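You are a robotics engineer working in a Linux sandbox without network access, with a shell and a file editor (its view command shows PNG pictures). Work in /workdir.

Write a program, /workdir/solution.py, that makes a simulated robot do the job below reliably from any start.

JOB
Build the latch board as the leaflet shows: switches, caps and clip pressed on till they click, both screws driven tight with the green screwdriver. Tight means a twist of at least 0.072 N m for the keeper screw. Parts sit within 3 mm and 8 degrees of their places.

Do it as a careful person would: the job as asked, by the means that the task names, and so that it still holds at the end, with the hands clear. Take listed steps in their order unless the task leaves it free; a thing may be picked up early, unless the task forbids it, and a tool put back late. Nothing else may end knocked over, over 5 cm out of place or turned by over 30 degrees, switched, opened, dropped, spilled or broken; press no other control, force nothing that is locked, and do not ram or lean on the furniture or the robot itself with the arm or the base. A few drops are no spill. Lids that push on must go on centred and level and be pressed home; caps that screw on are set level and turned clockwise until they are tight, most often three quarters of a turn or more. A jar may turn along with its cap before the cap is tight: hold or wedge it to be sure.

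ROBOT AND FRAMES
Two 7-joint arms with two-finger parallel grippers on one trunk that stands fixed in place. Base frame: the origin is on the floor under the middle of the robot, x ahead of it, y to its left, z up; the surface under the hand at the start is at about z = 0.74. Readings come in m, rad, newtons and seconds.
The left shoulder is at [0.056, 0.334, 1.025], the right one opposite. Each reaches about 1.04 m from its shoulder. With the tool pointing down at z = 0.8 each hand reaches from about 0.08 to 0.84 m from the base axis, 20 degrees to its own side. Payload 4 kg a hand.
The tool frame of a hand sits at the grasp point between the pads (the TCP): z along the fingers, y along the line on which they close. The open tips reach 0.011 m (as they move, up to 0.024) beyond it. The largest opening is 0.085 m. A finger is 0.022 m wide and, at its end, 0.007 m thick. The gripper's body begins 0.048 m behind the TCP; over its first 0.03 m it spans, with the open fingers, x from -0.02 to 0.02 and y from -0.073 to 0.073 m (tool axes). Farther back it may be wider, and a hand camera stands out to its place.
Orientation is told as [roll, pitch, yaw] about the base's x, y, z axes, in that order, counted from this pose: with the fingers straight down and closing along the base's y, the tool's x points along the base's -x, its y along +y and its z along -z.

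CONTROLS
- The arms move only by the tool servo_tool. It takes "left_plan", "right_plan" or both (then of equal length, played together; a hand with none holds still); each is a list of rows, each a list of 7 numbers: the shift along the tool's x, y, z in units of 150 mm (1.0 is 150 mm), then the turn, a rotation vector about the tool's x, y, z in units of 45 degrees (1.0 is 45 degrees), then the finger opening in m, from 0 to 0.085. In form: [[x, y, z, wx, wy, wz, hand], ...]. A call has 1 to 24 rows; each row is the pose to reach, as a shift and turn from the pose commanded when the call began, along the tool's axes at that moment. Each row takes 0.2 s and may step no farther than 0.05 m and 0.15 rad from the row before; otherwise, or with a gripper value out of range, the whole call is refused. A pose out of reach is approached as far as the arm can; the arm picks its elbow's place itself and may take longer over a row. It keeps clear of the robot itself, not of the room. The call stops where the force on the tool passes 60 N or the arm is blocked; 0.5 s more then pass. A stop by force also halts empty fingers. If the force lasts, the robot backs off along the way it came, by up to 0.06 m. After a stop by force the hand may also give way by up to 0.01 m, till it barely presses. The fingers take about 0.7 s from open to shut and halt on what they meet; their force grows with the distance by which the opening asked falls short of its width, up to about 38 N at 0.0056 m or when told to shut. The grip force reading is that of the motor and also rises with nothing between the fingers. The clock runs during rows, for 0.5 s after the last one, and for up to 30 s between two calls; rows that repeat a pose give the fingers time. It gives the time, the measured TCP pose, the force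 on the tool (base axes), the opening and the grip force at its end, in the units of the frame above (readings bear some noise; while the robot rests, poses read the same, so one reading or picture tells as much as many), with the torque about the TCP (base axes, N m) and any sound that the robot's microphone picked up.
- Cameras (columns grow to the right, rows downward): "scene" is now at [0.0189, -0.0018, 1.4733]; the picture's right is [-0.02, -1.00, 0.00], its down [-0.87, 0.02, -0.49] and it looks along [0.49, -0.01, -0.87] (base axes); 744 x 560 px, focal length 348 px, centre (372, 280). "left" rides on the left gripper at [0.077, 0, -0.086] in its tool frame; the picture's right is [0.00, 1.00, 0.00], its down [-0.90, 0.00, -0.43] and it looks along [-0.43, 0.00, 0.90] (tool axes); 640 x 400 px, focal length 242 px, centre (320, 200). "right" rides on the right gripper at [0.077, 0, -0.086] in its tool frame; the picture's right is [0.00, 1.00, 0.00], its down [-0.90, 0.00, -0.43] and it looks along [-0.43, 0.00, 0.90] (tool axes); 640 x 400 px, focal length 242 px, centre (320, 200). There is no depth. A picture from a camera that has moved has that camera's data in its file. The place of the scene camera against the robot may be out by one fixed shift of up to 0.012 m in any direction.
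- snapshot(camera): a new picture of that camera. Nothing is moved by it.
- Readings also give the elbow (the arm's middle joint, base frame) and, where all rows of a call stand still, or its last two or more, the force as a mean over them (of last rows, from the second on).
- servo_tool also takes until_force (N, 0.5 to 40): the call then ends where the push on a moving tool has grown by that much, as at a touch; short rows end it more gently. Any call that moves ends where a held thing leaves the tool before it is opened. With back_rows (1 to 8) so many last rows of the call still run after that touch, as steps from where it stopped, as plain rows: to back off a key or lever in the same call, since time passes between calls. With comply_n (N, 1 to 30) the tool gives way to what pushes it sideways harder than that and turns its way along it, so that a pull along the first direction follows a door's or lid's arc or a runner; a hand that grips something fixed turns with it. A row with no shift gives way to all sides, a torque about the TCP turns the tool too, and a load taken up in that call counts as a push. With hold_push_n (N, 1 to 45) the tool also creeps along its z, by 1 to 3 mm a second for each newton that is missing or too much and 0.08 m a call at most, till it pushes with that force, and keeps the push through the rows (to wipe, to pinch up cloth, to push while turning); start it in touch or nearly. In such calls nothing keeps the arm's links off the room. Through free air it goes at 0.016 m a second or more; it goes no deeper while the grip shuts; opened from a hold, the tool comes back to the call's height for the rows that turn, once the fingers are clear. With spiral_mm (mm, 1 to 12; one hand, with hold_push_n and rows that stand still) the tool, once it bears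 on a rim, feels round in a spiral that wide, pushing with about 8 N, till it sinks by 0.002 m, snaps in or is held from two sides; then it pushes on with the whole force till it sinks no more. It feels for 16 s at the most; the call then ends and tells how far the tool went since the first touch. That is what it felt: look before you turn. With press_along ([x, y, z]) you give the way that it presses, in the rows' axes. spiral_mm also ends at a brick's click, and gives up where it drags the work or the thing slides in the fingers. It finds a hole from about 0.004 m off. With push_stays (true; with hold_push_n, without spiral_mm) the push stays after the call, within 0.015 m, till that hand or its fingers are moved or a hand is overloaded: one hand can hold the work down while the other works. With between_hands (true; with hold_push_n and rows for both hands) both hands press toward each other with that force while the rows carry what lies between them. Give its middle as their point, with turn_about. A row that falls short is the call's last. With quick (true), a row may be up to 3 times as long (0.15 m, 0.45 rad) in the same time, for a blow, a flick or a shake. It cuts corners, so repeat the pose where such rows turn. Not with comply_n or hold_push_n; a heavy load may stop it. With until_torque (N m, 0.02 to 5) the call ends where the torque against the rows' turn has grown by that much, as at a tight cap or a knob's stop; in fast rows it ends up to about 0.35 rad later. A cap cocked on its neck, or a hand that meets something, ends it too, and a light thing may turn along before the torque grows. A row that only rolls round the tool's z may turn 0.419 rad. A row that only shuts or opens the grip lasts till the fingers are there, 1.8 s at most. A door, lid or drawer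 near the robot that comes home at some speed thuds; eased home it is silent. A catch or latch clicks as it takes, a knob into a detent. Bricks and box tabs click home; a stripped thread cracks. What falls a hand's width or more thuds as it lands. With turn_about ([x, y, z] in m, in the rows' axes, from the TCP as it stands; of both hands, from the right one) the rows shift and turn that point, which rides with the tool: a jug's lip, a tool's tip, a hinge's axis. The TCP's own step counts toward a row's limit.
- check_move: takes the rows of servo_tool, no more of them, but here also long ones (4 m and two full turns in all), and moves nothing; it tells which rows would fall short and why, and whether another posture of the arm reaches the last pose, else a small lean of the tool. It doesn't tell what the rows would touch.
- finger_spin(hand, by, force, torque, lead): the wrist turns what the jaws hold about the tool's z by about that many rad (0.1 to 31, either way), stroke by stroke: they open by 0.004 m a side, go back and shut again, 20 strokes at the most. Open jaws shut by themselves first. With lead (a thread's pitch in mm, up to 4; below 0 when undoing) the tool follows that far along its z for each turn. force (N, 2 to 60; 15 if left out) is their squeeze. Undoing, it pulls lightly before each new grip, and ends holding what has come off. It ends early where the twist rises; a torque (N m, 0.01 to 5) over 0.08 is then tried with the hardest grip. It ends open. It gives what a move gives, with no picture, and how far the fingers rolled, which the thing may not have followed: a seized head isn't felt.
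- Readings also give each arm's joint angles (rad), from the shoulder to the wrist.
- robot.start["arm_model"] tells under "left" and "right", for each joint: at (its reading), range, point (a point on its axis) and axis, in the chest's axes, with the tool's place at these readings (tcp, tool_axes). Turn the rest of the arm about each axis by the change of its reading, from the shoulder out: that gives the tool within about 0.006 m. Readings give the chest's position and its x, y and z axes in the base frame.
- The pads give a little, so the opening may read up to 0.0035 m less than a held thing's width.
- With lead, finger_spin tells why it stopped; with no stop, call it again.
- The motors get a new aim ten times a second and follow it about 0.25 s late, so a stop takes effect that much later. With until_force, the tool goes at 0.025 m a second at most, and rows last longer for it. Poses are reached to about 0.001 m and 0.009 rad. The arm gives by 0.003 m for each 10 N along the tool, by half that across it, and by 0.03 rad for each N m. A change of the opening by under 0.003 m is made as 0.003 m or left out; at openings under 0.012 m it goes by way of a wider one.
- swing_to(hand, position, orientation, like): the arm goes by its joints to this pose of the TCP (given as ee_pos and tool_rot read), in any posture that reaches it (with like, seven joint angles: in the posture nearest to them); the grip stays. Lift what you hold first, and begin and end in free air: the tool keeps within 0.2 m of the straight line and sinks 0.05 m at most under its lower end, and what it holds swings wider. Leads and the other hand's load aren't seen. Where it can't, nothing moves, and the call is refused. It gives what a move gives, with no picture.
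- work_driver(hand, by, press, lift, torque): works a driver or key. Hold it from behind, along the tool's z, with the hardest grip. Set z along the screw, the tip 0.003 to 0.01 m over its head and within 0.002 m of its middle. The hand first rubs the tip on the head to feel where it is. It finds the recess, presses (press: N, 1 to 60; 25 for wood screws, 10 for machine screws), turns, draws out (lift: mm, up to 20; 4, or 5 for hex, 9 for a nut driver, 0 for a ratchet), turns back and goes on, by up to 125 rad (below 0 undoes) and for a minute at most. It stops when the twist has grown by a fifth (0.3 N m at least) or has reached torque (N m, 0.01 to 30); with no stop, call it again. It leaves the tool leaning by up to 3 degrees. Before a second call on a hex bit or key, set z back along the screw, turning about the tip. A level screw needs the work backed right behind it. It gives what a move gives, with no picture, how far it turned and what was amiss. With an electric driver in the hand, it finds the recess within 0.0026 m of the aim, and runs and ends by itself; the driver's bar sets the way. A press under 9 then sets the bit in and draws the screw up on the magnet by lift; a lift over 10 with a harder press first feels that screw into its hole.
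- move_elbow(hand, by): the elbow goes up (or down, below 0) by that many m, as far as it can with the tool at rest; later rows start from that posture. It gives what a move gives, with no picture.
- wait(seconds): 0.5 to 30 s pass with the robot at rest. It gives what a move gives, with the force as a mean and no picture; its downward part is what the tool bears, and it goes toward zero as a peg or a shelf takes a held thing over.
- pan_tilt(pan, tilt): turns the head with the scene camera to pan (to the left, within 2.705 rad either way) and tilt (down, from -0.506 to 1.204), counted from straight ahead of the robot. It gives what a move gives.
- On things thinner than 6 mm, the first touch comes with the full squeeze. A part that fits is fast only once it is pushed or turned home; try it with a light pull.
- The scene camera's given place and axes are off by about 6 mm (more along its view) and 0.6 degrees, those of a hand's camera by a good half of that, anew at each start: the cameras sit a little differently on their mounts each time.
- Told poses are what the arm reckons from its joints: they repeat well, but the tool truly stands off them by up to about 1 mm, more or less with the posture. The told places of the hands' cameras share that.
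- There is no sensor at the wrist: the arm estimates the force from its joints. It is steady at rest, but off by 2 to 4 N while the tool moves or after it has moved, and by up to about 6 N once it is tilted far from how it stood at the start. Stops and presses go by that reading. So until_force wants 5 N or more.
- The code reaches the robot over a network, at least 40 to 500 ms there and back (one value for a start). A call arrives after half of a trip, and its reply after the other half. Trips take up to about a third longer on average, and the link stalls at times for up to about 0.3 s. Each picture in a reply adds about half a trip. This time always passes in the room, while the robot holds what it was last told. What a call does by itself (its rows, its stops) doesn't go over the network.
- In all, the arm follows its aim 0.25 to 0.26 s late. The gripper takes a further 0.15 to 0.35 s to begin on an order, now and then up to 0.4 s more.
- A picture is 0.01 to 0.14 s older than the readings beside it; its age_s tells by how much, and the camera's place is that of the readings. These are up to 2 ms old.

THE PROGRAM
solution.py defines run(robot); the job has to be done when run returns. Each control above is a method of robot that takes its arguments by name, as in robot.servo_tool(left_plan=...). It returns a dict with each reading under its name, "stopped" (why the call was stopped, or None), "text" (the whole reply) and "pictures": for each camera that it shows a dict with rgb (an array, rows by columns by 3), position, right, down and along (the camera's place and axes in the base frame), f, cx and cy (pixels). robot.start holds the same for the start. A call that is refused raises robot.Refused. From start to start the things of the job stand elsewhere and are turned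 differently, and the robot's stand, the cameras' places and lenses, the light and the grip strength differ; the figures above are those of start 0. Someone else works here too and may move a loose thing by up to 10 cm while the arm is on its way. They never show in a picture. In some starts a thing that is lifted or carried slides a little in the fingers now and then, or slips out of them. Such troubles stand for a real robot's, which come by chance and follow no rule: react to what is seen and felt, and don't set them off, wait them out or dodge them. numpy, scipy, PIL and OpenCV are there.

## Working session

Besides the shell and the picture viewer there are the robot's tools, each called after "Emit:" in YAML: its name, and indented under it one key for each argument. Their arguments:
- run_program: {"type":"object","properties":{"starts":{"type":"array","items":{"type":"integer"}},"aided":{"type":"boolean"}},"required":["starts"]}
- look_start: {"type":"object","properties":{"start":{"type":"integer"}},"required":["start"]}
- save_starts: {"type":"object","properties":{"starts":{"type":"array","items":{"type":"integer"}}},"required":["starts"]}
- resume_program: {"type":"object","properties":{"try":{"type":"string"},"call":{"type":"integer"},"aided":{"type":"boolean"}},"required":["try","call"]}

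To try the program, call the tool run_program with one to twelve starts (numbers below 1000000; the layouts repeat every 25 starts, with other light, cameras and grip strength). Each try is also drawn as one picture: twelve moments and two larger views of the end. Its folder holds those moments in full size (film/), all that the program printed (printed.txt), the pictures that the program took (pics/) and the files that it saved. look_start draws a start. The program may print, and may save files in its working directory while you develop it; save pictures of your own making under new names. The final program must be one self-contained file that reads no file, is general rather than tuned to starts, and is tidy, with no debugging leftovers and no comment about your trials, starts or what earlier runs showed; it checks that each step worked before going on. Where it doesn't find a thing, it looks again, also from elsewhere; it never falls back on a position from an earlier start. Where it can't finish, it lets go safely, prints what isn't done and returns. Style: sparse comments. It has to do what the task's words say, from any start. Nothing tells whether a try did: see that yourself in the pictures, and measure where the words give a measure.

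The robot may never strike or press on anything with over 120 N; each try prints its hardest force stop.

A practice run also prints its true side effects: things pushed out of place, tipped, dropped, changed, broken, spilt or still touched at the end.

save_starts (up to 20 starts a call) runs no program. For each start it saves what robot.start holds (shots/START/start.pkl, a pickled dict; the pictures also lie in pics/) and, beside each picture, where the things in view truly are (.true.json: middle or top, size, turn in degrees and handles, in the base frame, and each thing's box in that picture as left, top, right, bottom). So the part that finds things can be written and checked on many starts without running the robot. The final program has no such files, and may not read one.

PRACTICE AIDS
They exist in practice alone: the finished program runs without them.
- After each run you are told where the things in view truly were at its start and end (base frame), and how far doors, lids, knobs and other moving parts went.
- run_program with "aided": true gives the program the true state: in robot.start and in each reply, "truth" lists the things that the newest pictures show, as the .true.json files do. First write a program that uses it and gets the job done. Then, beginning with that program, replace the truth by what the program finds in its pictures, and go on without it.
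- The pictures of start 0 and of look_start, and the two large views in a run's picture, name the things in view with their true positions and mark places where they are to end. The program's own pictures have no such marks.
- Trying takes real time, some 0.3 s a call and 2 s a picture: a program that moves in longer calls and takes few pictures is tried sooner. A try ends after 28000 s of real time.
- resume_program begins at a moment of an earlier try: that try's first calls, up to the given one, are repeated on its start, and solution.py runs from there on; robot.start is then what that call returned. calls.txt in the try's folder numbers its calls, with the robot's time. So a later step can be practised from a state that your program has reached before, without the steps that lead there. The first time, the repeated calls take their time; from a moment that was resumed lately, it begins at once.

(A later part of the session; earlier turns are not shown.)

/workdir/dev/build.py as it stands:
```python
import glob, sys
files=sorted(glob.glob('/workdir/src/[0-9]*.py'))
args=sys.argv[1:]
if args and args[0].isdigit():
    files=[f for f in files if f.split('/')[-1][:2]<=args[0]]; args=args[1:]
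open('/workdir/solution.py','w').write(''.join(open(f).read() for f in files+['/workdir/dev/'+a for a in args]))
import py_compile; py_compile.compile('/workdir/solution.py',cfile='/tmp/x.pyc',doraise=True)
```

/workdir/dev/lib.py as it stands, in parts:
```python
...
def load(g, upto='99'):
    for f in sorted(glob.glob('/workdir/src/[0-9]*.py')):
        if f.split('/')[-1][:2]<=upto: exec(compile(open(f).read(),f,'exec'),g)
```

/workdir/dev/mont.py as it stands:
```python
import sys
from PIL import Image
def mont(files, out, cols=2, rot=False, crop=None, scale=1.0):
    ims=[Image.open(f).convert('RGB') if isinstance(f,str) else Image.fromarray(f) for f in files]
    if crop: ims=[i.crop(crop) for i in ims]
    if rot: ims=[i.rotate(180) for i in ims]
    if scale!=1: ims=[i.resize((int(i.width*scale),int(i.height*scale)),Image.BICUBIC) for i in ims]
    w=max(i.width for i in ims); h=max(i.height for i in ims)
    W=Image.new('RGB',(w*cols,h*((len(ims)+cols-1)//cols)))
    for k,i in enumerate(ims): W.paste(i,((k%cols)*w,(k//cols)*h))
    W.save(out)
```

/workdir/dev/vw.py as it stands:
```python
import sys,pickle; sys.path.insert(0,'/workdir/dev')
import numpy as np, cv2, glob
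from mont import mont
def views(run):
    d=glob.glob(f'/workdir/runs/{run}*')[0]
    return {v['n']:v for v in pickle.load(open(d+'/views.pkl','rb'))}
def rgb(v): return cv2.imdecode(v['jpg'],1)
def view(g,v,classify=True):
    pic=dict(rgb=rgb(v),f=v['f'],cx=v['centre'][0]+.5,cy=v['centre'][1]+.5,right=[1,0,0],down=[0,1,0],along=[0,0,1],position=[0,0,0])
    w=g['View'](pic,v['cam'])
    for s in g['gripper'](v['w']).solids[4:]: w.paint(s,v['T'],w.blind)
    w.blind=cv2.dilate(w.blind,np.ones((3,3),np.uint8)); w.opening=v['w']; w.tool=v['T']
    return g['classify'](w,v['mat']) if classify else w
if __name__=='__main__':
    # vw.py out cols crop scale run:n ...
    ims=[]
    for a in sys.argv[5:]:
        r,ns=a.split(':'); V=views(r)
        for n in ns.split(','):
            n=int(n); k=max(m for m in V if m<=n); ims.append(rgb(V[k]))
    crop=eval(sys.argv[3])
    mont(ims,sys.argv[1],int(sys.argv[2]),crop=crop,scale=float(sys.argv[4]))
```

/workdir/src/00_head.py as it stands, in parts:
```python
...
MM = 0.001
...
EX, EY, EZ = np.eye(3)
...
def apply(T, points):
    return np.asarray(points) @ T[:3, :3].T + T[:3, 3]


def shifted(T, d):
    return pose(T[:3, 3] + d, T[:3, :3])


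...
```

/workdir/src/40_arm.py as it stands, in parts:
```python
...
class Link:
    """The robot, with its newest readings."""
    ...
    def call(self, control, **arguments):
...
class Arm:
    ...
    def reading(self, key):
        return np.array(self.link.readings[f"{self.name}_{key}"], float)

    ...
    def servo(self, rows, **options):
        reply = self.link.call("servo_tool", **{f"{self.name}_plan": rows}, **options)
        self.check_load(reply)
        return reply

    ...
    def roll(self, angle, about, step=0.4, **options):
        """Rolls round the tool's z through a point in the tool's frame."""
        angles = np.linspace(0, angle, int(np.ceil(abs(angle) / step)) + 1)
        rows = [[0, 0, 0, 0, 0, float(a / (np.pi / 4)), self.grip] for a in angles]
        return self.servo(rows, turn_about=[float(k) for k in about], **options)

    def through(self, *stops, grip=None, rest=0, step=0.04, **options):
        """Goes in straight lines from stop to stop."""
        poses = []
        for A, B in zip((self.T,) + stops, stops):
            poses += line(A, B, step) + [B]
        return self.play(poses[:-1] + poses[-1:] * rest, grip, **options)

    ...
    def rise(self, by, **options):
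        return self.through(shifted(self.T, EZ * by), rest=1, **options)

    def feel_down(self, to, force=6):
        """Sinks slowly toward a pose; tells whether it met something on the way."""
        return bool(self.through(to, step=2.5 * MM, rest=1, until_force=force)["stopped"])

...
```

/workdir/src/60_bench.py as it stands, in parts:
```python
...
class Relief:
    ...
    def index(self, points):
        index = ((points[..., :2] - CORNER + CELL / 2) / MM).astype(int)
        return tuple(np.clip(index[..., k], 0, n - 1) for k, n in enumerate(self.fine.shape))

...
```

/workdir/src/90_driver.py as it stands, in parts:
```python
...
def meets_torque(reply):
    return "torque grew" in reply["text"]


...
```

Emit:
run_program:
  starts: [0,4,6,7]
  aided: true

```text
start 0: the program ran to its end; ended at 927 s after 434 calls; force stops 0; side effects: lb driver is still touched; picture: runs/021_start0/film.png
truly, at the start (base frame, m): cam lever middle [0.417, 0.224, 0.744], turned -12.0 degrees; cam lever middle [0.852, 0.365, 0.744], turned 9.0 degrees; latch slide middle [0.542, 0.4, 0.744], turned -166.0 degrees; return spring middle [0.716, -0.169, 0.745], turned 4.0 degrees; keeper bar middle [0.787, -0.095, 0.744], turned 89.0 degrees; black microswitch middle [0.759, 0.267, 0.745], turned -128.0 degrees; red microswitch middle [0.682, 0.264, 0.745], turned 154.0 degrees; grey microswitch middle [0.617, 0.299, 0.745], turned -178.0 degrees; push cap middle [0.745, -0.017, 0.745], turned 166.0 degrees; push cap middle [0.608, 0.245, 0.745], turned 118.0 degrees; push cap middle [0.541, 0.039, 0.745], turned 137.0 degrees; push cap middle [0.508, 0.3, 0.745], turned 147.0 degrees; wire clip middle [0.753, -0.236, 0.747], turned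 153.0 degrees; keeper screw middle [0.472, 0.086, 0.743], turned 158.0 degrees; keeper screw middle [0.528, 0.093, 0.743], turned 16.0 degrees; screw rest middle [0.605, -0.145, 0.749], turned -90.0 degrees
truly, at the end (base frame, m): cam lever middle [0.646, 0.119, 0.754], turned -88.0 degrees; cam lever middle [0.646, 0.059, 0.754], turned -90.0 degrees; latch slide middle [0.604, 0.07, 0.754], turned -90.0 degrees; return spring middle [0.613, -0.014, 0.755], turned -90.0 degrees; keeper bar middle [0.672, 0.07, 0.765], turned 90.0 degrees; black microswitch middle [0.671, 0.125, 0.755], turned -90.0 degrees; red microswitch middle [0.671, 0.067, 0.755], turned -90.0 degrees; grey microswitch middle [0.671, 0.009, 0.755], turned -90.0 degrees; push cap middle [0.642, 0.047, 0.765], turned 170.0 degrees; push cap middle [0.612, 0.116, 0.765], turned -60.0 degrees; push cap middle [0.642, 0.107, 0.765], turned 70.0 degrees; push cap middle [0.612, 0.036, 0.765], turned -117.0 degrees; wire clip middle [0.642, -0.001, 0.759], turned 90.0 degrees; keeper screw middle [0.672, -0.023, 0.768], turned -75.0 degrees; keeper screw middle [0.672, 0.165, 0.765], turned 128.0 degrees; green screwdriver middle [0.665, 0.168, 0.886], turned 135.0 degrees
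trouble: the fingers did not close on the cam lever as they should
CHECK cap 0.00035163814607617116 False
trouble: servo_tool was refused: row 2 steps farther than a row can; nothing moved
trouble: servo_tool was refused: row 2 steps farther than a row can; nothing moved
trouble: servo_tool was refused: row 2 steps farther than a row can; nothing moved
trouble: servo_tool was refused: row 2 steps farther than a row can; nothing moved
trouble: servo_tool was refused: row 2 steps farther than a row can; nothing moved
trouble: servo_tool was refused: row 2 steps farther than a row can; nothing moved
trouble: servo_tool was refused: row 2 steps farther than a row can; nothing moved
trouble: servo_tool was refused: row 2 steps farther than a row can; nothing moved

    raise Trouble(f"{control} was refused: {refusal}")
<run_path>.Trouble: servo_tool was refused: row 2 steps farther than a row can; nothing moved

start 4: the program ran to its end; ended at 216 s after 95 calls; force stops 0; side effects: lb switch black is still touched; picture: runs/021_start4/film.png
truly, at the start (base frame, m): cam lever middle [0.761, 0.111, 0.744], turned -132.0 degrees; cam lever middle [0.6, 0.33, 0.744], turned -142.0 degrees; latch slide middle [0.528, 0.142, 0.744], turned -96.0 degrees; return spring middle [0.656, -0.125, 0.745], turned -137.0 degrees; keeper bar middle [0.769, -0.122, 0.744], turned -91.0 degrees; black microswitch middle [0.747, 0.034, 0.745], turned 124.0 degrees; red microswitch middle [0.475, 0.144, 0.745], turned -90.0 degrees; grey microswitch middle [0.46, 0.064, 0.745], turned -79.0 degrees; push cap middle [0.55, -0.009, 0.745], turned -80.0 degrees; push cap middle [0.653, 0.212, 0.745], turned -96.0 degrees; push cap middle [0.539, 0.281,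 0.745], turned -77.0 degrees; push cap middle [0.491, -0.036, 0.745], turned -87.0 degrees; wire clip middle [0.358, 0.128, 0.747], turned -47.0 degrees; keeper screw middle [0.783, -0.077, 0.743], turned 1.0 degrees; keeper screw middle [0.634, -0.289, 0.743], turned 160.0 degrees; green screwdriver middle [0.494, -0.171, 0.755], turned 99.0 degrees
truly, at the end (base frame, m): cam lever middle [0.761, 0.111, 0.744], turned -132.0 degrees; cam lever middle [0.6, 0.33, 0.744], turned -142.0 degrees; latch slide middle [0.528, 0.142, 0.744], turned -96.0 degrees; return spring middle [0.656, -0.125, 0.745], turned -137.0 degrees; keeper bar middle [0.769, -0.122, 0.744], turned -91.0 degrees; black microswitch middle [0.415, 0.037, 0.827], turned 0.0 degrees; red microswitch middle [0.475, 0.144, 0.745], turned -90.0 degrees; grey microswitch middle [0.46, 0.064, 0.745], turned -79.0 degrees; push cap middle [0.55, -0.009, 0.745], turned -80.0 degrees; wire clip middle [0.358, 0.128, 0.747], turned -47.0 degrees; keeper screw middle [0.783, -0.077, 0.743], turned 1.0 degrees; keeper screw middle [0.634, -0.289, 0.743], turned 160.0 degrees; latch board middle [0.645, 0.02, 0.756], turned -90.0 degrees; green screwdriver middle [0.494, -0.171, 0.755], turned 99.0 degrees; screw rest middle [0.605, -0.195, 0.749], turned -90.0 degrees; two keycap middle [0.545, 0.434, 0.746], turned -87.0 degrees
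trouble: the fingers met something beside the black switch
trouble: the left hand did not arrive: out of reach
trouble: the left hand did not arrive: out of reach
trouble: the left hand did not arrive: out of reach
trouble: the left hand did not arrive: out of reach
trouble: the left hand did not arrive: out of reach
trouble: the left hand did not arrive: out of reach
trouble: the left hand did not arrive: out of reach
e Trouble(f"the {arm.name} hand did not arrive: {reply['stopped'] or 'out of reach'}")
<run_path>.Trouble: the left hand did not arrive: out of reach

start 6: the program ran to its end; ended at 1370 s after 622 calls; force stops 0; side effects: lb driver is still touched; picture: runs/021_start6/film.png
truly, at the start (base frame, m): cam lever middle [0.52, -0.024, 0.744], turned 0.0 degrees; cam lever middle [0.619, 0.336, 0.744], turned 95.0 degrees; latch slide middle [0.617, 0.241, 0.744], turned 8.0 degrees; return spring middle [0.651, -0.271, 0.745], turned 15.0 degrees; keeper bar middle [0.739, -0.113, 0.744], turned -79.0 degrees; black microswitch middle [0.438, 0.026, 0.745], turned 71.0 degrees; red microswitch middle [0.497, 0.227, 0.745], turned 83.0 degrees; grey microswitch middle [0.55, 0.131, 0.745], turned 103.0 degrees; push cap middle [0.766, 0.208, 0.745], turned 73.0 degrees; push cap middle [0.697, 0.169, 0.745], turned 155.0 degrees; push cap middle [0.537, -0.065, 0.745], turned -45.0 degrees; push cap middle [0.378, 0.074, 0.745], turned -112.0 degrees; wire clip middle [0.394, 0.01, 0.747], turned 29.0 degrees; keeper screw middle [0.378, -0.039, 0.743], turned -179.0 degrees; keeper screw middle [0.521, 0.069, 0.744], turned 144.0 degrees; two keycap middle [0.545, 0.384, 0.746], turned -87.0 degrees
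truly, at the end (base frame, m): cam lever middle [0.672, 0.039, 0.759], turned -63.0 degrees; cam lever middle [0.702, -0.014, 0.757], turned -63.0 degrees; latch slide middle [0.659, -0.025, 0.757], turned -61.0 degrees; return spring middle [0.754, -0.081, 0.756], turned 108.0 degrees; keeper bar middle [0.718, 0.009, 0.769], turned -61.0 degrees; black microswitch middle [0.691, 0.056, 0.76], turned -61.0 degrees; red microswitch middle [0.719, 0.005, 0.759], turned -61.0 degrees; grey microswitch middle [0.747, -0.045, 0.757], turned -61.0 degrees; push cap middle [0.683, -0.051, 0.767], turned 52.0 degrees; push cap middle [0.704, -0.026, 0.767], turned -153.0 degrees; push cap middle [0.674, 0.026, 0.769], turned 145.0 degrees; push cap middle [0.644, 0.019, 0.768], turned 93.0 degrees; wire clip middle [0.727, -0.068, 0.761], turned 119.0 degrees; keeper screw middle [0.764, -0.073, 0.764], turned -124.0 degrees; green screwdriver middle [0.535, -0.017, 0.912], turned 20.0 degrees; latch board middle [0.694, -0.004, 0.759], turned -61.0 degrees
trouble: the fingers met something beside the spring
CHECK screw None False
trouble: the second hand did not close on the screwdriver
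trouble: the second hand did not close on the screwdriver
trouble: the second hand did not close on the screwdriver
trouble: the second hand did not close on the screwdriver
trouble: the second hand did not close on the screwdriver
trouble: the second hand did not close on the screwdriver
trouble: the second hand did not close on the screwdriver
trouble: the second hand did not close on the screwdriver
 hand_over
    raise Trouble("the second hand did not close on the screwdriver")
<run_path>.Trouble: the second hand did not close on the screwdriver

start 7: the program ran to its end; ended at 556 s after 288 calls; force stops 0; side effects: none; picture: runs/021_start7/film.png
truly, at the start (base frame, m): cam lever middle [0.432, 0.111, 0.744], turned -20.0 degrees; cam lever middle [0.748, 0.289, 0.744], turned 76.0 degrees; latch slide middle [0.674, 0.25, 0.744], turned 95.0 degrees; return spring middle [0.766, -0.288, 0.745], turned -116.0 degrees; keeper bar middle [0.812, -0.249, 0.744], turned 18.0 degrees; black microswitch middle [0.742, 0.193, 0.745], turned 64.0 degrees; red microswitch middle [0.592, 0.316, 0.745], turned -127.0 degrees; grey microswitch middle [0.829, 0.106, 0.745], turned 82.0 degrees; push cap middle [0.542, 0.042, 0.745], turned -85.0 degrees; push cap middle [0.816, -0.003, 0.745], turned 143.0 degrees; push cap middle [0.616, 0.072, 0.745], turned -138.0 degrees; push cap middle [0.571, 0.126, 0.745], turned -96.0 degrees; wire clip middle [0.581, 0.225, 0.747], turned -156.0 degrees; keeper screw middle [0.726, -0.186, 0.744], turned -180.0 degrees; keeper screw middle [0.62, -0.097, 0.743], turned -53.0 degrees; green screwdriver middle [0.53, -0.106, 0.755], turned 91.0 degrees
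truly, at the end (base frame, m): cam lever middle [0.697, 0.008, 0.754], turned -89.0 degrees; cam lever middle [0.698, 0.068, 0.754], turned -90.0 degrees; latch slide middle [0.655, 0.019, 0.754], turned -91.0 degrees; return spring middle [0.663, -0.064, 0.757], turned -90.0 degrees; keeper bar middle [0.724, 0.01, 0.765], turned 90.0 degrees; black microswitch middle [0.722, 0.074, 0.755], turned -90.0 degrees; red microswitch middle [0.722, 0.016, 0.755], turned -90.0 degrees; grey microswitch middle [0.722, -0.042, 0.755], turned -90.0 degrees; push cap middle [0.694, -0.004, 0.765], turned -22.0 degrees; push cap middle [0.664, -0.015, 0.765], turned -148.0 degrees; push cap middle [0.694, 0.056, 0.765], turned 180.0 degrees; push cap middle [0.664, 0.065, 0.765], turned 107.0 degrees; wire clip middle [0.694, -0.052, 0.759], turned -90.0 degrees; latch board middle [0.696, 0.02, 0.756], turned -90.0 degrees; screw rest middle [0.655, -0.195, 0.749], turned -90.0 degrees; green screwdriver middle [0.53, -0.106, 0.755], turned 91.0 degrees
CHECK cap 0.0004468406267427722 False
CHECK clip None True
trouble: the screw lies where no grasp reaches it
trouble: the screw lies where no grasp reaches it
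trouble: the screw lies where no grasp reaches it
trouble: the screw lies where no grasp reaches it
trouble: the screw lies where no grasp reaches it
trouble: the screw lies where no grasp reaches it
trouble: the screw lies where no grasp reaches it
trouble: the screw lies where no grasp reaches it
 in plan_shove
    raise Trouble(f"the {part.kind.name} lies where no grasp reaches it")
<run_path>.Trouble: the screw lies where no grasp reaches it
```

```bash
cd /workdir; L(){ sed 's/  */ /g' | cut -c1-${1:-170}; }; f=runs/021_start0/log.txt; n=$(grep -n "refused" $f | head -1 | cut -d: -f1); sed -n $((n-9)),${n}p $f | L; n=$(grep -n "did not close" $f | head -1 | cut -d: -f1); sed -n $((n-4)),${n}p $f | L; echo; sed -n 3,26p runs/021_start4/log.txt | grep -v "!! [it]\|install\|take" | L
```

```text
 364 719 . l 19 {'until_force': 12} [480. 33.6 924. ] F [-1.6 0.5 0.2] Mz0.25 w54.8 
 368 725 truth in hand [ 0.5 0.7 -0.7] tilt 41
 369 725 = measure_driver found 0.524 tip [ -0.5 -5.7 159.1] d[ 0.3 -5.4 0.3] r[ 1.8 -0. -0. ]
 373 739 truth in hand [ 0.7 4.3 -1.7] tilt 89
 373 739 = measure_hold pic373 found 1.7 d[-1.8 -0.3 -0.1] r[-0.1 -0.1 0. ]
 373 739 = measure_board pic373 found 0.611 d[-0.4 -1. 0.2] r[-0. 0. 0.]
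 375 743 . l 7 {'until_force': 5} [676.4 168.3 933.8] F [0.4 0.9 1.3] Mz-0.03 w29.6 stopped in row 6 (left hand): FORCE
 376 752 . l 24 {'hold_push_n': 10, 'until_torque': 0.3} [668.4 167. 932.7] F [-0.8 -0.4 9.2] Mz-0.07 w29.6 
 376 752 report 0 [ 1.9 0.4 -4.3] False
 377 754 !! drive Trouble servo_tool was refused: row 2 steps farther than a row can; nothing moved
 106 189 = track <cam lever r0 [417.2 223.1] yaw-12 s0.97>
 106 189 = approach <cam lever r0 [417.2 223.1] yaw-12 s0.97>
 106 189 pick <cam lever r0 [417.2 223.1] yaw-12 s0.97> <T L w41/53 lean10 roll0 st0.0 ->-1 g[ 4. 0. 20.1]>
 108 193 . l 5 {'until_force': 6} [418. 221.3 761.8] F [0.3 1.7 4.7] Mz0.02 w53.2 
 110 197 !! pick Trouble the fingers did not close on the cam lever as they should

 42 61 = find <black switch r0 [747.2 35.5] yaw123 s0.83>
 42 61 = plan <T L w17/29 lean10 roll0 st0.3 ->-1 g[ 0. 0. 22.1]>
 45 77 = track <black switch r0 [746.7 34.6] yaw124 s0.89>
 45 77 = approach <black switch r0 [746.7 34.6] yaw124 s0.89>
 45 77 pick <black switch r0 [746.7 34.6] yaw124 s0.89> <T L w17/29 lean10 roll0 st0.3 ->-1 g[ 0. 0. 22.1]>
 47 79 . l 24 {'until_force': 6} [718.7 77.7 804.2] F [-1.3 -0.6 1.3] Mz0.01 w29.2 
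 48 80 . l 3 {'until_force': 6} [721.1 78.1 803. ] F [-0.5 0.3 -0.1] Mz0.01 w29.2 
 48 80 !! pick Trouble the fingers met something beside the black switch
 48 80 recover the fingers met something beside the black switch
 48 80 = find <black switch r0 [746.7 34.6] yaw124 s0.89>
 48 80 = plan <T L w17/29 lean10 roll0 st0.4 ->-1 g[-0. 0. 22.1]>
 50 83 regroup L
 53 94 . l 0 {'hand': 'left', 'position': [0.48, 0.3, 1.02], 'orientation': [0, 0, 0], 'like': [2.171, -0.737, 1.344, 1.634, 0.719, 1.676, 2.328]} [ 480. 299.7 1019.9] F 
 55 102 !! approach Trouble the left hand did not arrive: out of reach
 55 102 recover the left hand did not arrive: out of reach
```

```bash
cd /workdir; cat > /tmp/q.py <<'E'
import pickle,glob,numpy as np
np.set_printoptions(precision=2,suppress=True,linewidth=200)
for d in sorted(glob.glob('shots/*/start.pkl'),key=lambda s:int(s.split('/')[1]))[:12]:
    s=pickle.load(open(d,'rb')); print(d.split('/')[1],np.array(s['left_joint angles']),np.array(s['right_joint angles']),np.array(s['chest position']))
print(s['arm_model']['left']['range'])
for r in ('021_start0','021_start6','021_start7','021_start4'):
    J=pickle.load(open(f'runs/{r}/joints.pkl','rb'))
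    for a in ('left','right'):
        q=np.array([j[a+'_joint angles'] for n,j in J]); print(r,a,q.min(0),q.max(0))
for n,j in J[20:36:2]: print(n,np.array(j['left_joint angles']),np.array(j['left_ee_pos']),np.array(j['left_tool_rot']))
E
python /tmp/q.py
```

```text
0 [-0.76  0.61 -1.35  1.45  0.59  1.55  2.58] [-0.02  0.57 -0.7   1.31  0.36  1.38  2.48] [ 0.   -0.    1.02]
1 [ 0.29  0.38 -0.38  1.33  0.14  1.45  2.47] [-0.58  0.57 -1.3   1.44  0.55  1.53  2.45] [ 0.   -0.    1.02]
2 [-0.76  0.5  -1.3   1.56  0.48  1.45  2.57] [-0.01  0.54 -0.65  1.31  0.32  1.39  2.52] [-0.    0.    1.02]
3 [-0.54  0.39 -0.98  1.47  0.33  1.45  2.69] [ 0.14  0.36 -0.56  1.34  0.19  1.49  2.46] [-0.   -0.    1.02]
4 [ 2.17 -0.74  1.34  1.63  0.72  1.68  2.33] [ 0.02  0.56 -0.58  1.4   0.31  1.28  2.52] [-0.    0.    1.02]
5 [-0.3   0.42 -0.81  1.39  0.3   1.46  2.64] [ 0.14  0.38 -0.55  1.4   0.2   1.42  2.45] [-0.   -0.    1.02]
6 [-0.13  0.36 -0.45  1.56  0.16  1.26  2.8 ] [-0.39  0.23 -0.9   1.56  0.18  1.43  2.62] [-0.    0.    1.02]
7 [-0.7   0.53 -1.25  1.62  0.51  1.36  2.53] [ 0.1   0.39 -0.61  1.45  0.23  1.37  2.43] [-0.   -0.    1.02]
8 [-0.1   0.26 -0.64  1.54  0.16  1.4   2.59] [-0.52  0.58 -1.2   1.5   0.54  1.43  2.44] [-0.   -0.    1.02]
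9 [-0.7   0.48 -1.22  1.57  0.46  1.41  2.58] [-0.06  0.55 -0.71  1.33  0.35  1.39  2.5 ] [ 0.   -0.    1.02]
10 [-0.5   0.51 -1.04  1.58  0.46  1.31  2.53] [-0.23  0.58 -0.9   1.45  0.46  1.33  2.44] [-0.   -0.    1.02]
11 [-0.04  0.2  -0.49  1.52  0.09  1.44  2.68] [-0.19  0.31 -0.82  1.51  0.23  1.42  2.51] [-0.   -0.    1.02]
[[-3.05433, 3.05433], [-2.19911, 2.19911], [-3.05433, 3.05433], [0.03491, 2.53073], [-3.05433, 3.05433], [-2.04204, 2.04204], [-3.05433, 3.05433]]
021_start0 left [-1.52  0.28 -1.64  0.74 -0.39  0.41 -2.32] [0.55 1.82 0.37 2.11 0.93 1.55 2.7 ]
021_start0 right [-1.17  0.1  -0.89  0.63 -1.3   0.6  -1.89] [1.23 1.59 0.68 2.1  0.99 1.5  2.94]
021_start6 left [-1.14  0.08 -0.92  0.55 -1.43  0.65 -2.31] [0.86 1.62 0.89 2.11 0.62 1.66 3.02]
021_start6 right [-1.52  0.09 -1.63  0.48 -0.98  0.53 -2.06] [1.03 1.69 0.6  2.11 0.95 1.66 2.9 ]
021_start7 left [-1.52  0.13 -1.49  0.64 -0.36  0.48 -1.93] [0.58 1.51 0.37 2.08 1.55 1.53 2.74]
021_start7 right [-0.81  0.1  -0.56  0.62 -1.02  0.6  -1.65] [1.49 1.43 0.86 2.1  0.45 1.32 3.02]
021_start4 left [ 1.61 -1.56  1.3   0.88  0.57  1.19 -2.15] [ 3.07 -0.74  2.37  2.13  1.56  1.82  2.6 ]
021_start4 right [-0.66  0.1  -0.57  0.91  0.02  0.84  2.31] [ 0.16  0.94 -0.21  2.1   0.45  1.24  3.  ]
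39 [ 1.61 -0.82  1.31  2.13  0.81  1.37  1.48] [0.33 0.45 0.95] [-0.    0.    1.04]
43 [ 1.61 -0.82  1.3   2.13  0.81  1.37  1.48] [0.33 0.45 0.95] [-0.    0.    1.04]
46 [ 3.06 -1.41  1.66  0.9   1.36  1.43  0.19] [0.72 0.08 0.81] [-0.01  0.17  2.13]
48 [ 3.06 -1.42  1.67  0.89  1.36  1.42  0.19] [0.72 0.08 0.8 ] [-0.    0.17  2.15]
50 [ 3.07 -1.41  1.67  0.88  1.36  1.43  0.17] [0.72 0.08 0.81] [-0.    0.17  2.17]
52 [ 2.87 -1.11  1.49  1.49  1.17  1.51 -0.28] [0.55 0.08 0.95] [-0.    0.18  2.17]
54 [ 3.05 -0.9   2.37  1.18  0.57  1.19 -0.7 ] [0.64 0.13 0.9 ] [ 0.09  0.05 -3.07]
56 [ 3.06 -1.33  1.67  0.92  1.3   1.49 -1.75] [0.7  0.08 0.85] [ 0.14 -0.04 -2.23]
```

```bash
cd /workdir; L(){ sed 's/  */ /g' | cut -c1-${1:-150}; }; f=runs/021_start0/log.txt; n=$(grep -n " drive " $f | head -1 | cut -d: -f1); tail -n +$n $f | grep "measure_d\|measure_h\|report\|pick" | head -14| L; echo; f=runs/021_start6/log.txt; n=$(grep -n " drive " $f | head -1 | cut -d: -f1); tail -n +$n $f | grep "measure_d\|report\|pick\|drive \|hand_over\|measure_b" | head -44 | L 110 | awk '/report/{printf "%s ", $0; next} /measure_board/{if($0~/d\[ ?-?[01]\.[0-9] -?[01]\./) next} {print}'
```

```text
 353 693 pick <screwdriver r0 [429.1 -24.5] yaw92 s0.84> <T R w25/37 lean12 roll0 st0.0 ->-1 g[ 0.5 0. 12.2]>
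 358 700 = measure_hold pic358 found 1.3 d[0.4 0.1 1.7] r[ 0. -1.8 0. ]
 363 714 = measure_driver found 0.506 tip [114.4 -0.3 -11.4] d[ 0.8 -0.4 -9.5] r[-0. 3.1 -0.1]
 369 725 = measure_driver found 0.524 tip [ -0.5 -5.7 159.1] d[ 0.3 -5.4 0.3] r[ 1.8 -0. -0. ]
 373 739 = measure_hold pic373 found 1.7 d[-1.8 -0.3 -0.1] r[-0.1 -0.1 0. ]
 376 752 report 0 [ 1.9 0.4 -4.3] False
 380 763 = measure_hold pic380 found 0.3 d[-0.4 0.3 0.1] r[-0.1 -0. 0. ]
 383 780 report 0 [ 1.4 0.3 -5.2] False
 387 791 = measure_hold pic387 found 0.3 d[-0.4 0.2 0.1] r[-0.1 0. -0. ]
 390 803 report 0 [ 1.2 0.2 -5.9] False
 394 815 = measure_hold pic394 found 0.3 d[-0.4 0.3 0.1] r[-0.3 -0.5 -0. ]
 397 827 report 0 [ 1. 0.6 -6.7] False
 401 838 = measure_hold pic401 found 1.0 d[-1. 0.4 -0.1] r[0.2 0.1 0. ]
 404 850 report 0 [ 1.9 -4.2 -6.9] False

 320 591 drive <screw -94,30>
 323 600 pick <screwdriver r0 [ 469.3 -235. ] yaw112 s0.86> <T R w25/37 lean12 roll0 st0.0 ->-1 g[ 0.5 0. 12.2
 328 607 hand_over R
 333 620 = measure_driver found 0.546 tip [112.6 -1.7 0.7] d[-1.2 -1.4 6.8] r[ 0.1 -2.3 -0.5]
 339 631 = measure_driver found 0.545 tip [ -1.3 3.8 158.8] d[-0.3 3.5 0.6] r[-1.3 -0.1 -0. ]
 346 656 report 0 [-1. -1. -0.4] False  353 677 report 1 [-0.9 -0.6 -1.3] False  360 697 report 2 [-0.8 -0.7 -1.9] False  367 718 report 3 [-0.4 -1.2 -3. ] False  374 738 report 4 [-0.2 -1. -3.5] False  381 758 report 5 [-0.4 -1.5 -4.4] False  388 778 report 6 [-0.9 -0.9 -5.5] False  395 802 report 7 [-0.7 -0.8 -6.2] False  403 818 report 8 [ 0.6 -0.9 -6.2] True  406 822 = drive {'stopped': None, 'text': "time: 821.8\nleft_ee_pos: [0.6712
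 406 822 drive <screw 94,30>
 406 822 hand_over L
 411 833 = measure_driver found 0.578 tip [ -0.7 1.4 158.9] d[ 1.9 -0. -1.8] r[-0.1 0.1 -0. ]
 417 844 = measure_driver found 0.551 tip [114. -0.4 5.7] d[-0. -0.3 3.9] r[ 0. -1.7 0. ]
 426 864 pick <screwdriver r0 [ 469.2 -232.9] yaw114 s0.88> <T R w25/37 lean7 roll0 st0.1 ->0 g[ 0. 0. 12.1]>
 439 892 pick <screwdriver r0 [419.9 -2.4] yaw-0 s0.85> <T L w25/37 lean12 roll0 st0.0 ->-1 g[ 0.5 0. 12.2]>
 444 899 hand_over L
 448 908 = measure_driver found 0.515 tip [114.7 -0.7 -2. ] d[-0.1 -0.2 13.1] r[ 0. -3.9 -0.1]
 454 919 = measure_driver found 0.608 tip [ -0.1 -1.2 161.1] d[ 0.4 -1.6 2.9] r[ 0.7 0.1 -0. ]
 462 946 report 0 [ 0.5 -0.7 -3.3] False  469 966 report 1 [ 0.7 -0.2 -3.8] False  476 985 report 2 [ 0.8 -1.3 -4.1] False  483 1005 report 3 [ 0.9 -0.9 -4.6] False  490 1026 report 4 [ 1.3 -0. -4.7] False 
```

```bash
cd /workdir; L(){ sed 's/  */ /g' | cut -c1-${1:-150}; }; f=runs/021_start6/log.txt; n=$(grep -n "report  4" $f | tail -1 | cut -d: -f1); tail -n +$n $f | grep "measure_d\|report\|pick\|drive \|hand_over\|measure_b\|hold_push\|: 12" | head -24 | sed -e "s/{'hold_push_n': 10, 'until_torque'://" -e 's/stopped in//' | L 120; python dev/vw.py /tmp/a.png 3 "(170,60,470,330)" 1.1 021_start6:492,499,506,513,530,540
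```

```text
 490 1026 report 4 [ 1.3 -0. -4.7] False
 494 1034 = measure_board pic494 found 0.631 d[0.1 0. 0.1] r[ 0. 0. -0.1]
 497 1046 . r 24 0.3} [ 672.7 -120.3 933.2] F [0.7 0.1 9. ] Mz-0.05 w29.0 
 497 1046 report 5 [ 1.8 -1. -5.4] False
 501 1054 = measure_board pic501 found 0.608 d[-0.2 0. -0.1] r[-0. 0. 0.2]
 504 1066 . r 24 0.3} [ 672.4 -120. 935.4] F [ 0.1 -0.6 8.6] Mz0.01 w29.0 
 504 1066 report 6 [-0.3 -1.4 -3.1] False
 508 1074 = measure_board pic508 found 0.618 d[ 0.5 0.1 -0. ] r[-0. 0. -0.]
 511 1085 . r 24 0.3} [ 673.9 -122.3 933.2] F [-1.8 -1. 10.4] Mz0.00 w29.0 
 511 1085 report 7 [ 0.5 -2.6 -5.3] False
 515 1094 = measure_board pic515 found 0.618 d[-0.1 0.1 0.3] r[ 0. 0. -0.]
 518 1105 . r 24 0.3} [ 672.8 -119.8 933.1] F [-1.3 -2. 8.8] Mz-0.06 w29.0 
 518 1105 report 8 [ 1.1 -2.3 -5.6] False
 522 1114 = measure_board pic522 found 0.598 d[-0.3 -0.2 -0.6] r[-0. -0. 0.]
 525 1125 . r 24 0.3} [ 673.7 -119.1 934.6] F [ 0.2 -2.2 8.6] Mz-0.08 w29.0 
 525 1125 report 9 [ 3. -2.3 -3.6] False
 529 1134 = measure_board pic529 found 0.625 d[-0. 0.3 0.2] r[0. 0. 0.1]
 532 1144 . r 24 0.3} [ 669.8 -122.1 931.7] F [1.6 0.3 2.7] Mz-0.01 w29.0 row 18 (right hand): the torque grew by the am
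 533 1145 . r 11 0.22} [ 669.4 -121.3 931.5] F [1. 0. 2.8] Mz0.01 w29.0 row 4 (right hand): the torque grew by the amoun
 533 1145 report 10 [ 1.2 0.2 -7. ] True
 536 1149 = drive {'stopped': None, 'text': "time: 1149.1\nleft_ee_pos: [0.330
 536 1149 hand_over R
 541 1160 = measure_driver found 0.091 tip [ 8.4 -0.2 159. ] d[ 5.2 0.2 -1.2] r[0.1 1. 0. ]
 542 1165 . l 20 {'until_force': 12} [481.6 -4.8 898.4] F [ 0.3 0.6 -1.1] Mz0.04 w55.1 
```

View /tmp/a.png

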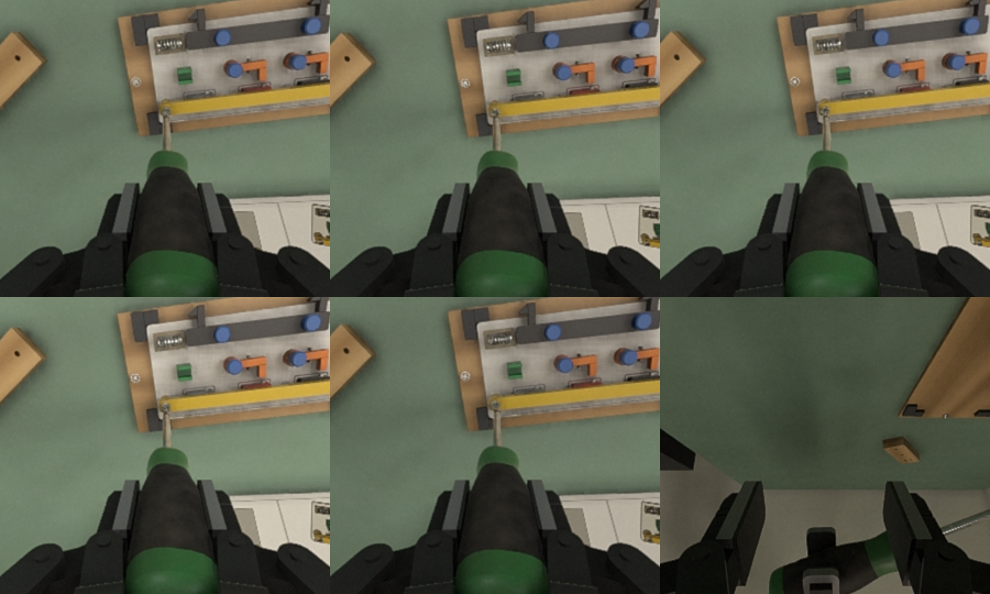

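```bash
cd /workdir; cat > dev/y1.py <<'E'


def run(robot):
    np.set_printoptions(precision=2,suppress=True)
    link=Link(robot); a=Arm(link,'right'); a.grip=0.0; tip=np.array([0,-1.2,161])*MM
    def st(tag):
        link.call('snapshot',camera='right')
        b=[(x['centre'],x['yaw'],x['tilt']) for x in link.readings['truth'] if 'latch board' in x['name'] or 'keeper screw' in x['name'] and x['centre'][1]<-0.08]
        print(tag,apply(a.T,tip)*1000,'F',a.reading('wrist_force'),'Mz',a.reading('moment')[2],b)
    st('start')
    def wiggle(lo,hi,up,n=24):
        cyc=[0.5,0,0.5,1]
        rows=[[0,0,-up*(k+1)/n/0.15,0,0,(lo+(hi-lo)*cyc[k%4])/(np.pi/4),0.0] for k in range(n)]
        a.servo(rows)
    for trial,(lo,hi) in enumerate([(-0.1,0.0),(-0.16,0.02),(0,0),(-0.1,-0.1),(-0.05,-0.05),(-0.16,0.02),(-0.1,0)]):
        T=a.T
        wiggle(lo,hi,0.005); st(f'w{lo},{hi}')
        a.through(shifted(T,EZ*0.002),rest=1); a.feel_down(shifted(T,-EZ*0.006),5)
        r=[meets_torque(a.roll(0.6,tip,0.08,hold_push_n=10,until_torque=0.25))]
        a.roll(-0.02,tip); st(f'  tight{r}')
E
python dev/build.py y1.py
```

```text
(no output)
```

Emit:
resume_program:
  try: "021_start6"
  call: 533
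  aided: true

```text
start 6: the program ran to its end; ended at 1224 s after 50 calls; force stops 0; side effects: lb driver is still touched; picture: runs/022_start6/film.png
truly, at the start (base frame, m): cam lever middle [0.52, -0.024, 0.744], turned 0.0 degrees; cam lever middle [0.619, 0.336, 0.744], turned 95.0 degrees; latch slide middle [0.617, 0.241, 0.744], turned 8.0 degrees; return spring middle [0.651, -0.271, 0.745], turned 15.0 degrees; keeper bar middle [0.739, -0.113, 0.744], turned -79.0 degrees; black microswitch middle [0.438, 0.026, 0.745], turned 71.0 degrees; red microswitch middle [0.497, 0.227, 0.745], turned 83.0 degrees; grey microswitch middle [0.55, 0.131, 0.745], turned 103.0 degrees; push cap middle [0.766, 0.208, 0.745], turned 73.0 degrees; push cap middle [0.697, 0.169, 0.745], turned 155.0 degrees; push cap middle [0.537, -0.065, 0.745], turned -45.0 degrees; push cap middle [0.378, 0.074, 0.745], turned -112.0 degrees; wire clip middle [0.394, 0.01, 0.747], turned 29.0 degrees; keeper screw middle [0.378, -0.039, 0.743], turned -179.0 degrees; keeper screw middle [0.521, 0.069, 0.744], turned 144.0 degrees; two keycap middle [0.545, 0.384, 0.746], turned -87.0 degrees
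truly, at the end (base frame, m): cam lever middle [0.647, 0.019, 0.754], turned -89.0 degrees; cam lever middle [0.647, -0.041, 0.754], turned -89.0 degrees; latch slide middle [0.604, -0.03, 0.754], turned -90.0 degrees; return spring middle [0.613, -0.113, 0.755], turned 91.0 degrees; keeper bar middle [0.673, -0.03, 0.765], turned -90.0 degrees; black microswitch middle [0.672, 0.024, 0.755], turned -90.0 degrees; red microswitch middle [0.672, -0.034, 0.755], turned -90.0 degrees; grey microswitch middle [0.672, -0.092, 0.755], turned -90.0 degrees; push cap middle [0.613, -0.064, 0.765], turned 22.0 degrees; push cap middle [0.643, -0.054, 0.765], turned 177.0 degrees; push cap middle [0.643, 0.006, 0.765], turned 116.0 degrees; push cap middle [0.613, 0.016, 0.765], turned 64.0 degrees; wire clip middle [0.643, -0.102, 0.759], turned 90.0 degrees; keeper screw middle [0.673, -0.124, 0.763], turned -141.0 degrees; keeper screw middle [0.674, 0.064, 0.763], turned 69.0 degrees; green screwdriver middle [0.673, -0.12, 0.873], turned 15.0 degrees
start [ 670.77 -120.89  770.7 ] F [1.  0.  2.8] Mz 0.01 [([0.673, -0.124, 0.763], -121.0, 0)]
w-0.1,0.0 [ 670.46 -121.17  775.8 ] F [ 1.6 -0.5 -1.2] Mz -0.06 [([0.673, -0.124, 0.763], -121.0, 0)]
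  tight[True] [ 670.6  -120.84  770.6 ] F [ 0.6 -0.6  0.8] Mz -0.13 [([0.673, -0.124, 0.763], -125.0, 0)]
w-0.16,0.02 [ 670.45 -119.96  775.4 ] F [ 0.9 -0.5 -0.3] Mz -0.18 [([0.673, -0.123, 0.763], -122.0, 0)]
  tight[True] [ 671.06 -120.94  770.72] F [-0.4  0.3  1. ] Mz -0.07 [([0.673, -0.123, 0.763], -128.0, 0)]
w0,0 [ 671.36 -120.84  775.32] F [ 0.2  0.3 -1.1] Mz -0.07 [([0.673, -0.123, 0.763], -128.0, 0)]
  tight[True] [ 671.17 -120.5   770.62] F [ 0.6 -0.5 -0.3] Mz -0.05 [([0.673, -0.123, 0.763], -131.0, 0)]
w-0.1,-0.1 [ 672.01 -120.02  776.02] F [ 0.   1.4 -2.9] Mz -0.04 [([0.673, -0.123, 0.763], -130.0, 0)]
  tight[True] [ 671.41 -120.29  770.52] F [0.4 0.1 0.3] Mz 0.08 [([0.673, -0.123, 0.763], -133.0, 0)]
w-0.05,-0.05 [ 671.35 -120.37  775.42] F [ 0.7  0.4 -1. ] Mz -0.1 [([0.673, -0.123, 0.763], -133.0, 0)]
  tight[True] [ 671.47 -120.34  770.72] F [-0.4  0.6  2. ] Mz -0.11 [([0.673, -0.123, 0.763], -137.0, 0)]
w-0.16,0.02 [ 672.23 -119.58  775.02] F [-0.3 -0.3 -0.4] Mz -0.07 [([0.673, -0.123, 0.763], -135.0, 0)]
  tight[True] [ 671.61 -120.27  770.52] F [-0.2  0.5  1.3] Mz -0.06 [([0.673, -0.124, 0.763], -138.0, 0)]
w-0.1,0 [ 671.57 -119.21  775.71] F [-0.2  0.5 -0.5] Mz -0.05 [([0.673, -0.124, 0.763], -138.0, 0)]
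  tight[True] [ 671.99 -120.34  770.73] F [0.3 1.2 0. ] Mz -0.06 [([0.673, -0.124, 0.763], -141.0, 0)]
```

```bash
cd /workdir; sed -n 532,538p runs/021_start6/calls.txt; python - <<'E'
s=open('dev/y1.py').read()
s=s[:s.index("    for trial")]+'''    for trial,(back,step) in enumerate([(-0.1,0.004),(-0.1,0.001),(0,0.004),(0,0.001),(-0.1,0.004),(-0.03,0.004),(-0.1,0.0005)]):
        T=a.T
        if back: a.roll(back,tip)
        a.rise(0.006,step=step); st(f'b{back},{step}')
        z=[x['centre'][2] for x in link.readings['truth'] if 'keeper screw' in x['name'] and x['centre'][1]<-0.08]
        if z and z[0]>0.7645: wiggle(-0.1,0.1,0.0,12); st('   wiggled')
        a.through(shifted(T,EZ*0.002),rest=1); a.feel_down(shifted(T,-EZ*0.006),5)
        r=[meets_torque(a.roll(0.6,tip,0.08,hold_push_n=10,until_torque=0.25))]
        a.roll(-0.01,tip)
'''
open('dev/y1.py','w').write(s)
E
python dev/build.py y1.py
```

```text
532 1143.6 s servo_tool
533 1145.0 s servo_tool
534 1146.1 s servo_tool
535 1148.0 s servo_tool
536 1149.1 s servo_tool
537 1151.8 s servo_tool
538 1157.5 s servo_tool
```

Emit:
resume_program:
  try: "021_start6"
  call: 533
  aided: true

```text
start 6: the program ran to its end; ended at 1209 s after 52 calls; force stops 0; side effects: lb driver is still touched; picture: runs/023_start6/film.png
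truly, at the start (base frame, m): cam lever middle [0.52, -0.024, 0.744], turned 0.0 degrees; cam lever middle [0.619, 0.336, 0.744], turned 95.0 degrees; latch slide middle [0.617, 0.241, 0.744], turned 8.0 degrees; return spring middle [0.651, -0.271, 0.745], turned 15.0 degrees; keeper bar middle [0.739, -0.113, 0.744], turned -79.0 degrees; black microswitch middle [0.438, 0.026, 0.745], turned 71.0 degrees; red microswitch middle [0.497, 0.227, 0.745], turned 83.0 degrees; grey microswitch middle [0.55, 0.131, 0.745], turned 103.0 degrees; push cap middle [0.766, 0.208, 0.745], turned 73.0 degrees; push cap middle [0.697, 0.169, 0.745], turned 155.0 degrees; push cap middle [0.537, -0.065, 0.745], turned -45.0 degrees; push cap middle [0.378, 0.074, 0.745], turned -112.0 degrees; wire clip middle [0.394, 0.01, 0.747], turned 29.0 degrees; keeper screw middle [0.378, -0.039, 0.743], turned -179.0 degrees; keeper screw middle [0.521, 0.069, 0.744], turned 144.0 degrees; two keycap middle [0.545, 0.384, 0.746], turned -87.0 degrees
truly, at the end (base frame, m): cam lever middle [0.648, 0.019, 0.754], turned -89.0 degrees; cam lever middle [0.647, -0.041, 0.754], turned -89.0 degrees; latch slide middle [0.604, -0.03, 0.754], turned -91.0 degrees; return spring middle [0.613, -0.112, 0.755], turned 90.0 degrees; keeper bar middle [0.673, -0.03, 0.765], turned -90.0 degrees; black microswitch middle [0.672, 0.024, 0.755], turned -90.0 degrees; red microswitch middle [0.672, -0.034, 0.755], turned -90.0 degrees; grey microswitch middle [0.671, -0.092, 0.755], turned -90.0 degrees; push cap middle [0.643, -0.053, 0.765], turned 177.0 degrees; wire clip middle [0.643, -0.101, 0.759], turned 90.0 degrees; keeper screw middle [0.673, -0.124, 0.763], turned -152.0 degrees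; keeper screw middle [0.674, 0.064, 0.763], turned 69.0 degrees; green screwdriver middle [0.675, -0.119, 0.872], turned -10.0 degrees; latch board middle [0.645, -0.029, 0.756], turned -90.0 degrees; screw rest middle [0.627, -0.296, 0.749], turned -58.0 degrees; latch leaflet middle [0.91, -0.005, 0.873], turned -94.0 degrees
start [ 670.77 -120.89  770.7 ] F [1.  0.  2.8] Mz 0.01 [([0.673, -0.124, 0.763], -121.0, 0), ([0.645, -0.029, 0.756], -90.0, 0)]
b-0.1,0.004 [ 670.46 -120.62  776.3 ] F [ 0.6 -0.2 -2.4] Mz -0.2 [([0.673, -0.123, 0.769], -121.0, 2), ([0.644, -0.03, 0.759], -90.0, 2)]
   wiggled [ 671.09 -121.19  777.6 ] F [-0.8 -0.1 -1.4] Mz -0.13 [([0.673, -0.124, 0.763], -117.0, 0), ([0.644, -0.03, 0.756], -90.0, 0)]
b-0.1,0.001 [ 671.45 -121.29  776.9 ] F [-0.3  1.3 -2.5] Mz -0.2 [([0.673, -0.123, 0.763], -126.0, 0), ([0.645, -0.029, 0.756], -90.0, 0)]
b0,0.004 [ 671.94 -120.5   776.41] F [-0.4  1.4 -1.4] Mz -0.09 [([0.673, -0.123, 0.763], -135.0, 0), ([0.645, -0.029, 0.756], -90.0, 0)]
b0,0.001 [ 672.25 -120.55  776.21] F [-0.2  1.4 -2.4] Mz -0.11 [([0.673, -0.123, 0.763], -138.0, 0), ([0.645, -0.029, 0.756], -90.0, 0)]
b-0.1,0.004 [ 672.04 -120.14  775.81] F [ 1.6  1.4 -3.1] Mz -0.09 [([0.673, -0.123, 0.768], -142.0, 2), ([0.645, -0.03, 0.759], -90.0, 2)]
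   wiggled [ 672.35 -120.29  776.21] F [1.4 1.3 0.8] Mz -0.07 [([0.673, -0.124, 0.763], -142.0, 0), ([0.645, -0.03, 0.756], -90.0, 0)]
b-0.03,0.004 [ 671.39 -120.61  775.92] F [0.2 0.1 0.3] Mz -0.18 [([0.673, -0.124, 0.763], -145.0, 0), ([0.645, -0.029, 0.756], -90.0, 0)]
b-0.1,0.0005 [ 672.32 -119.89  776.22] F [ 1.7  0.4 -0.6] Mz -0.09 [([0.673, -0.124, 0.763], -148.0, 0), ([0.645, -0.029, 0.756], -90.0, 0)]
```

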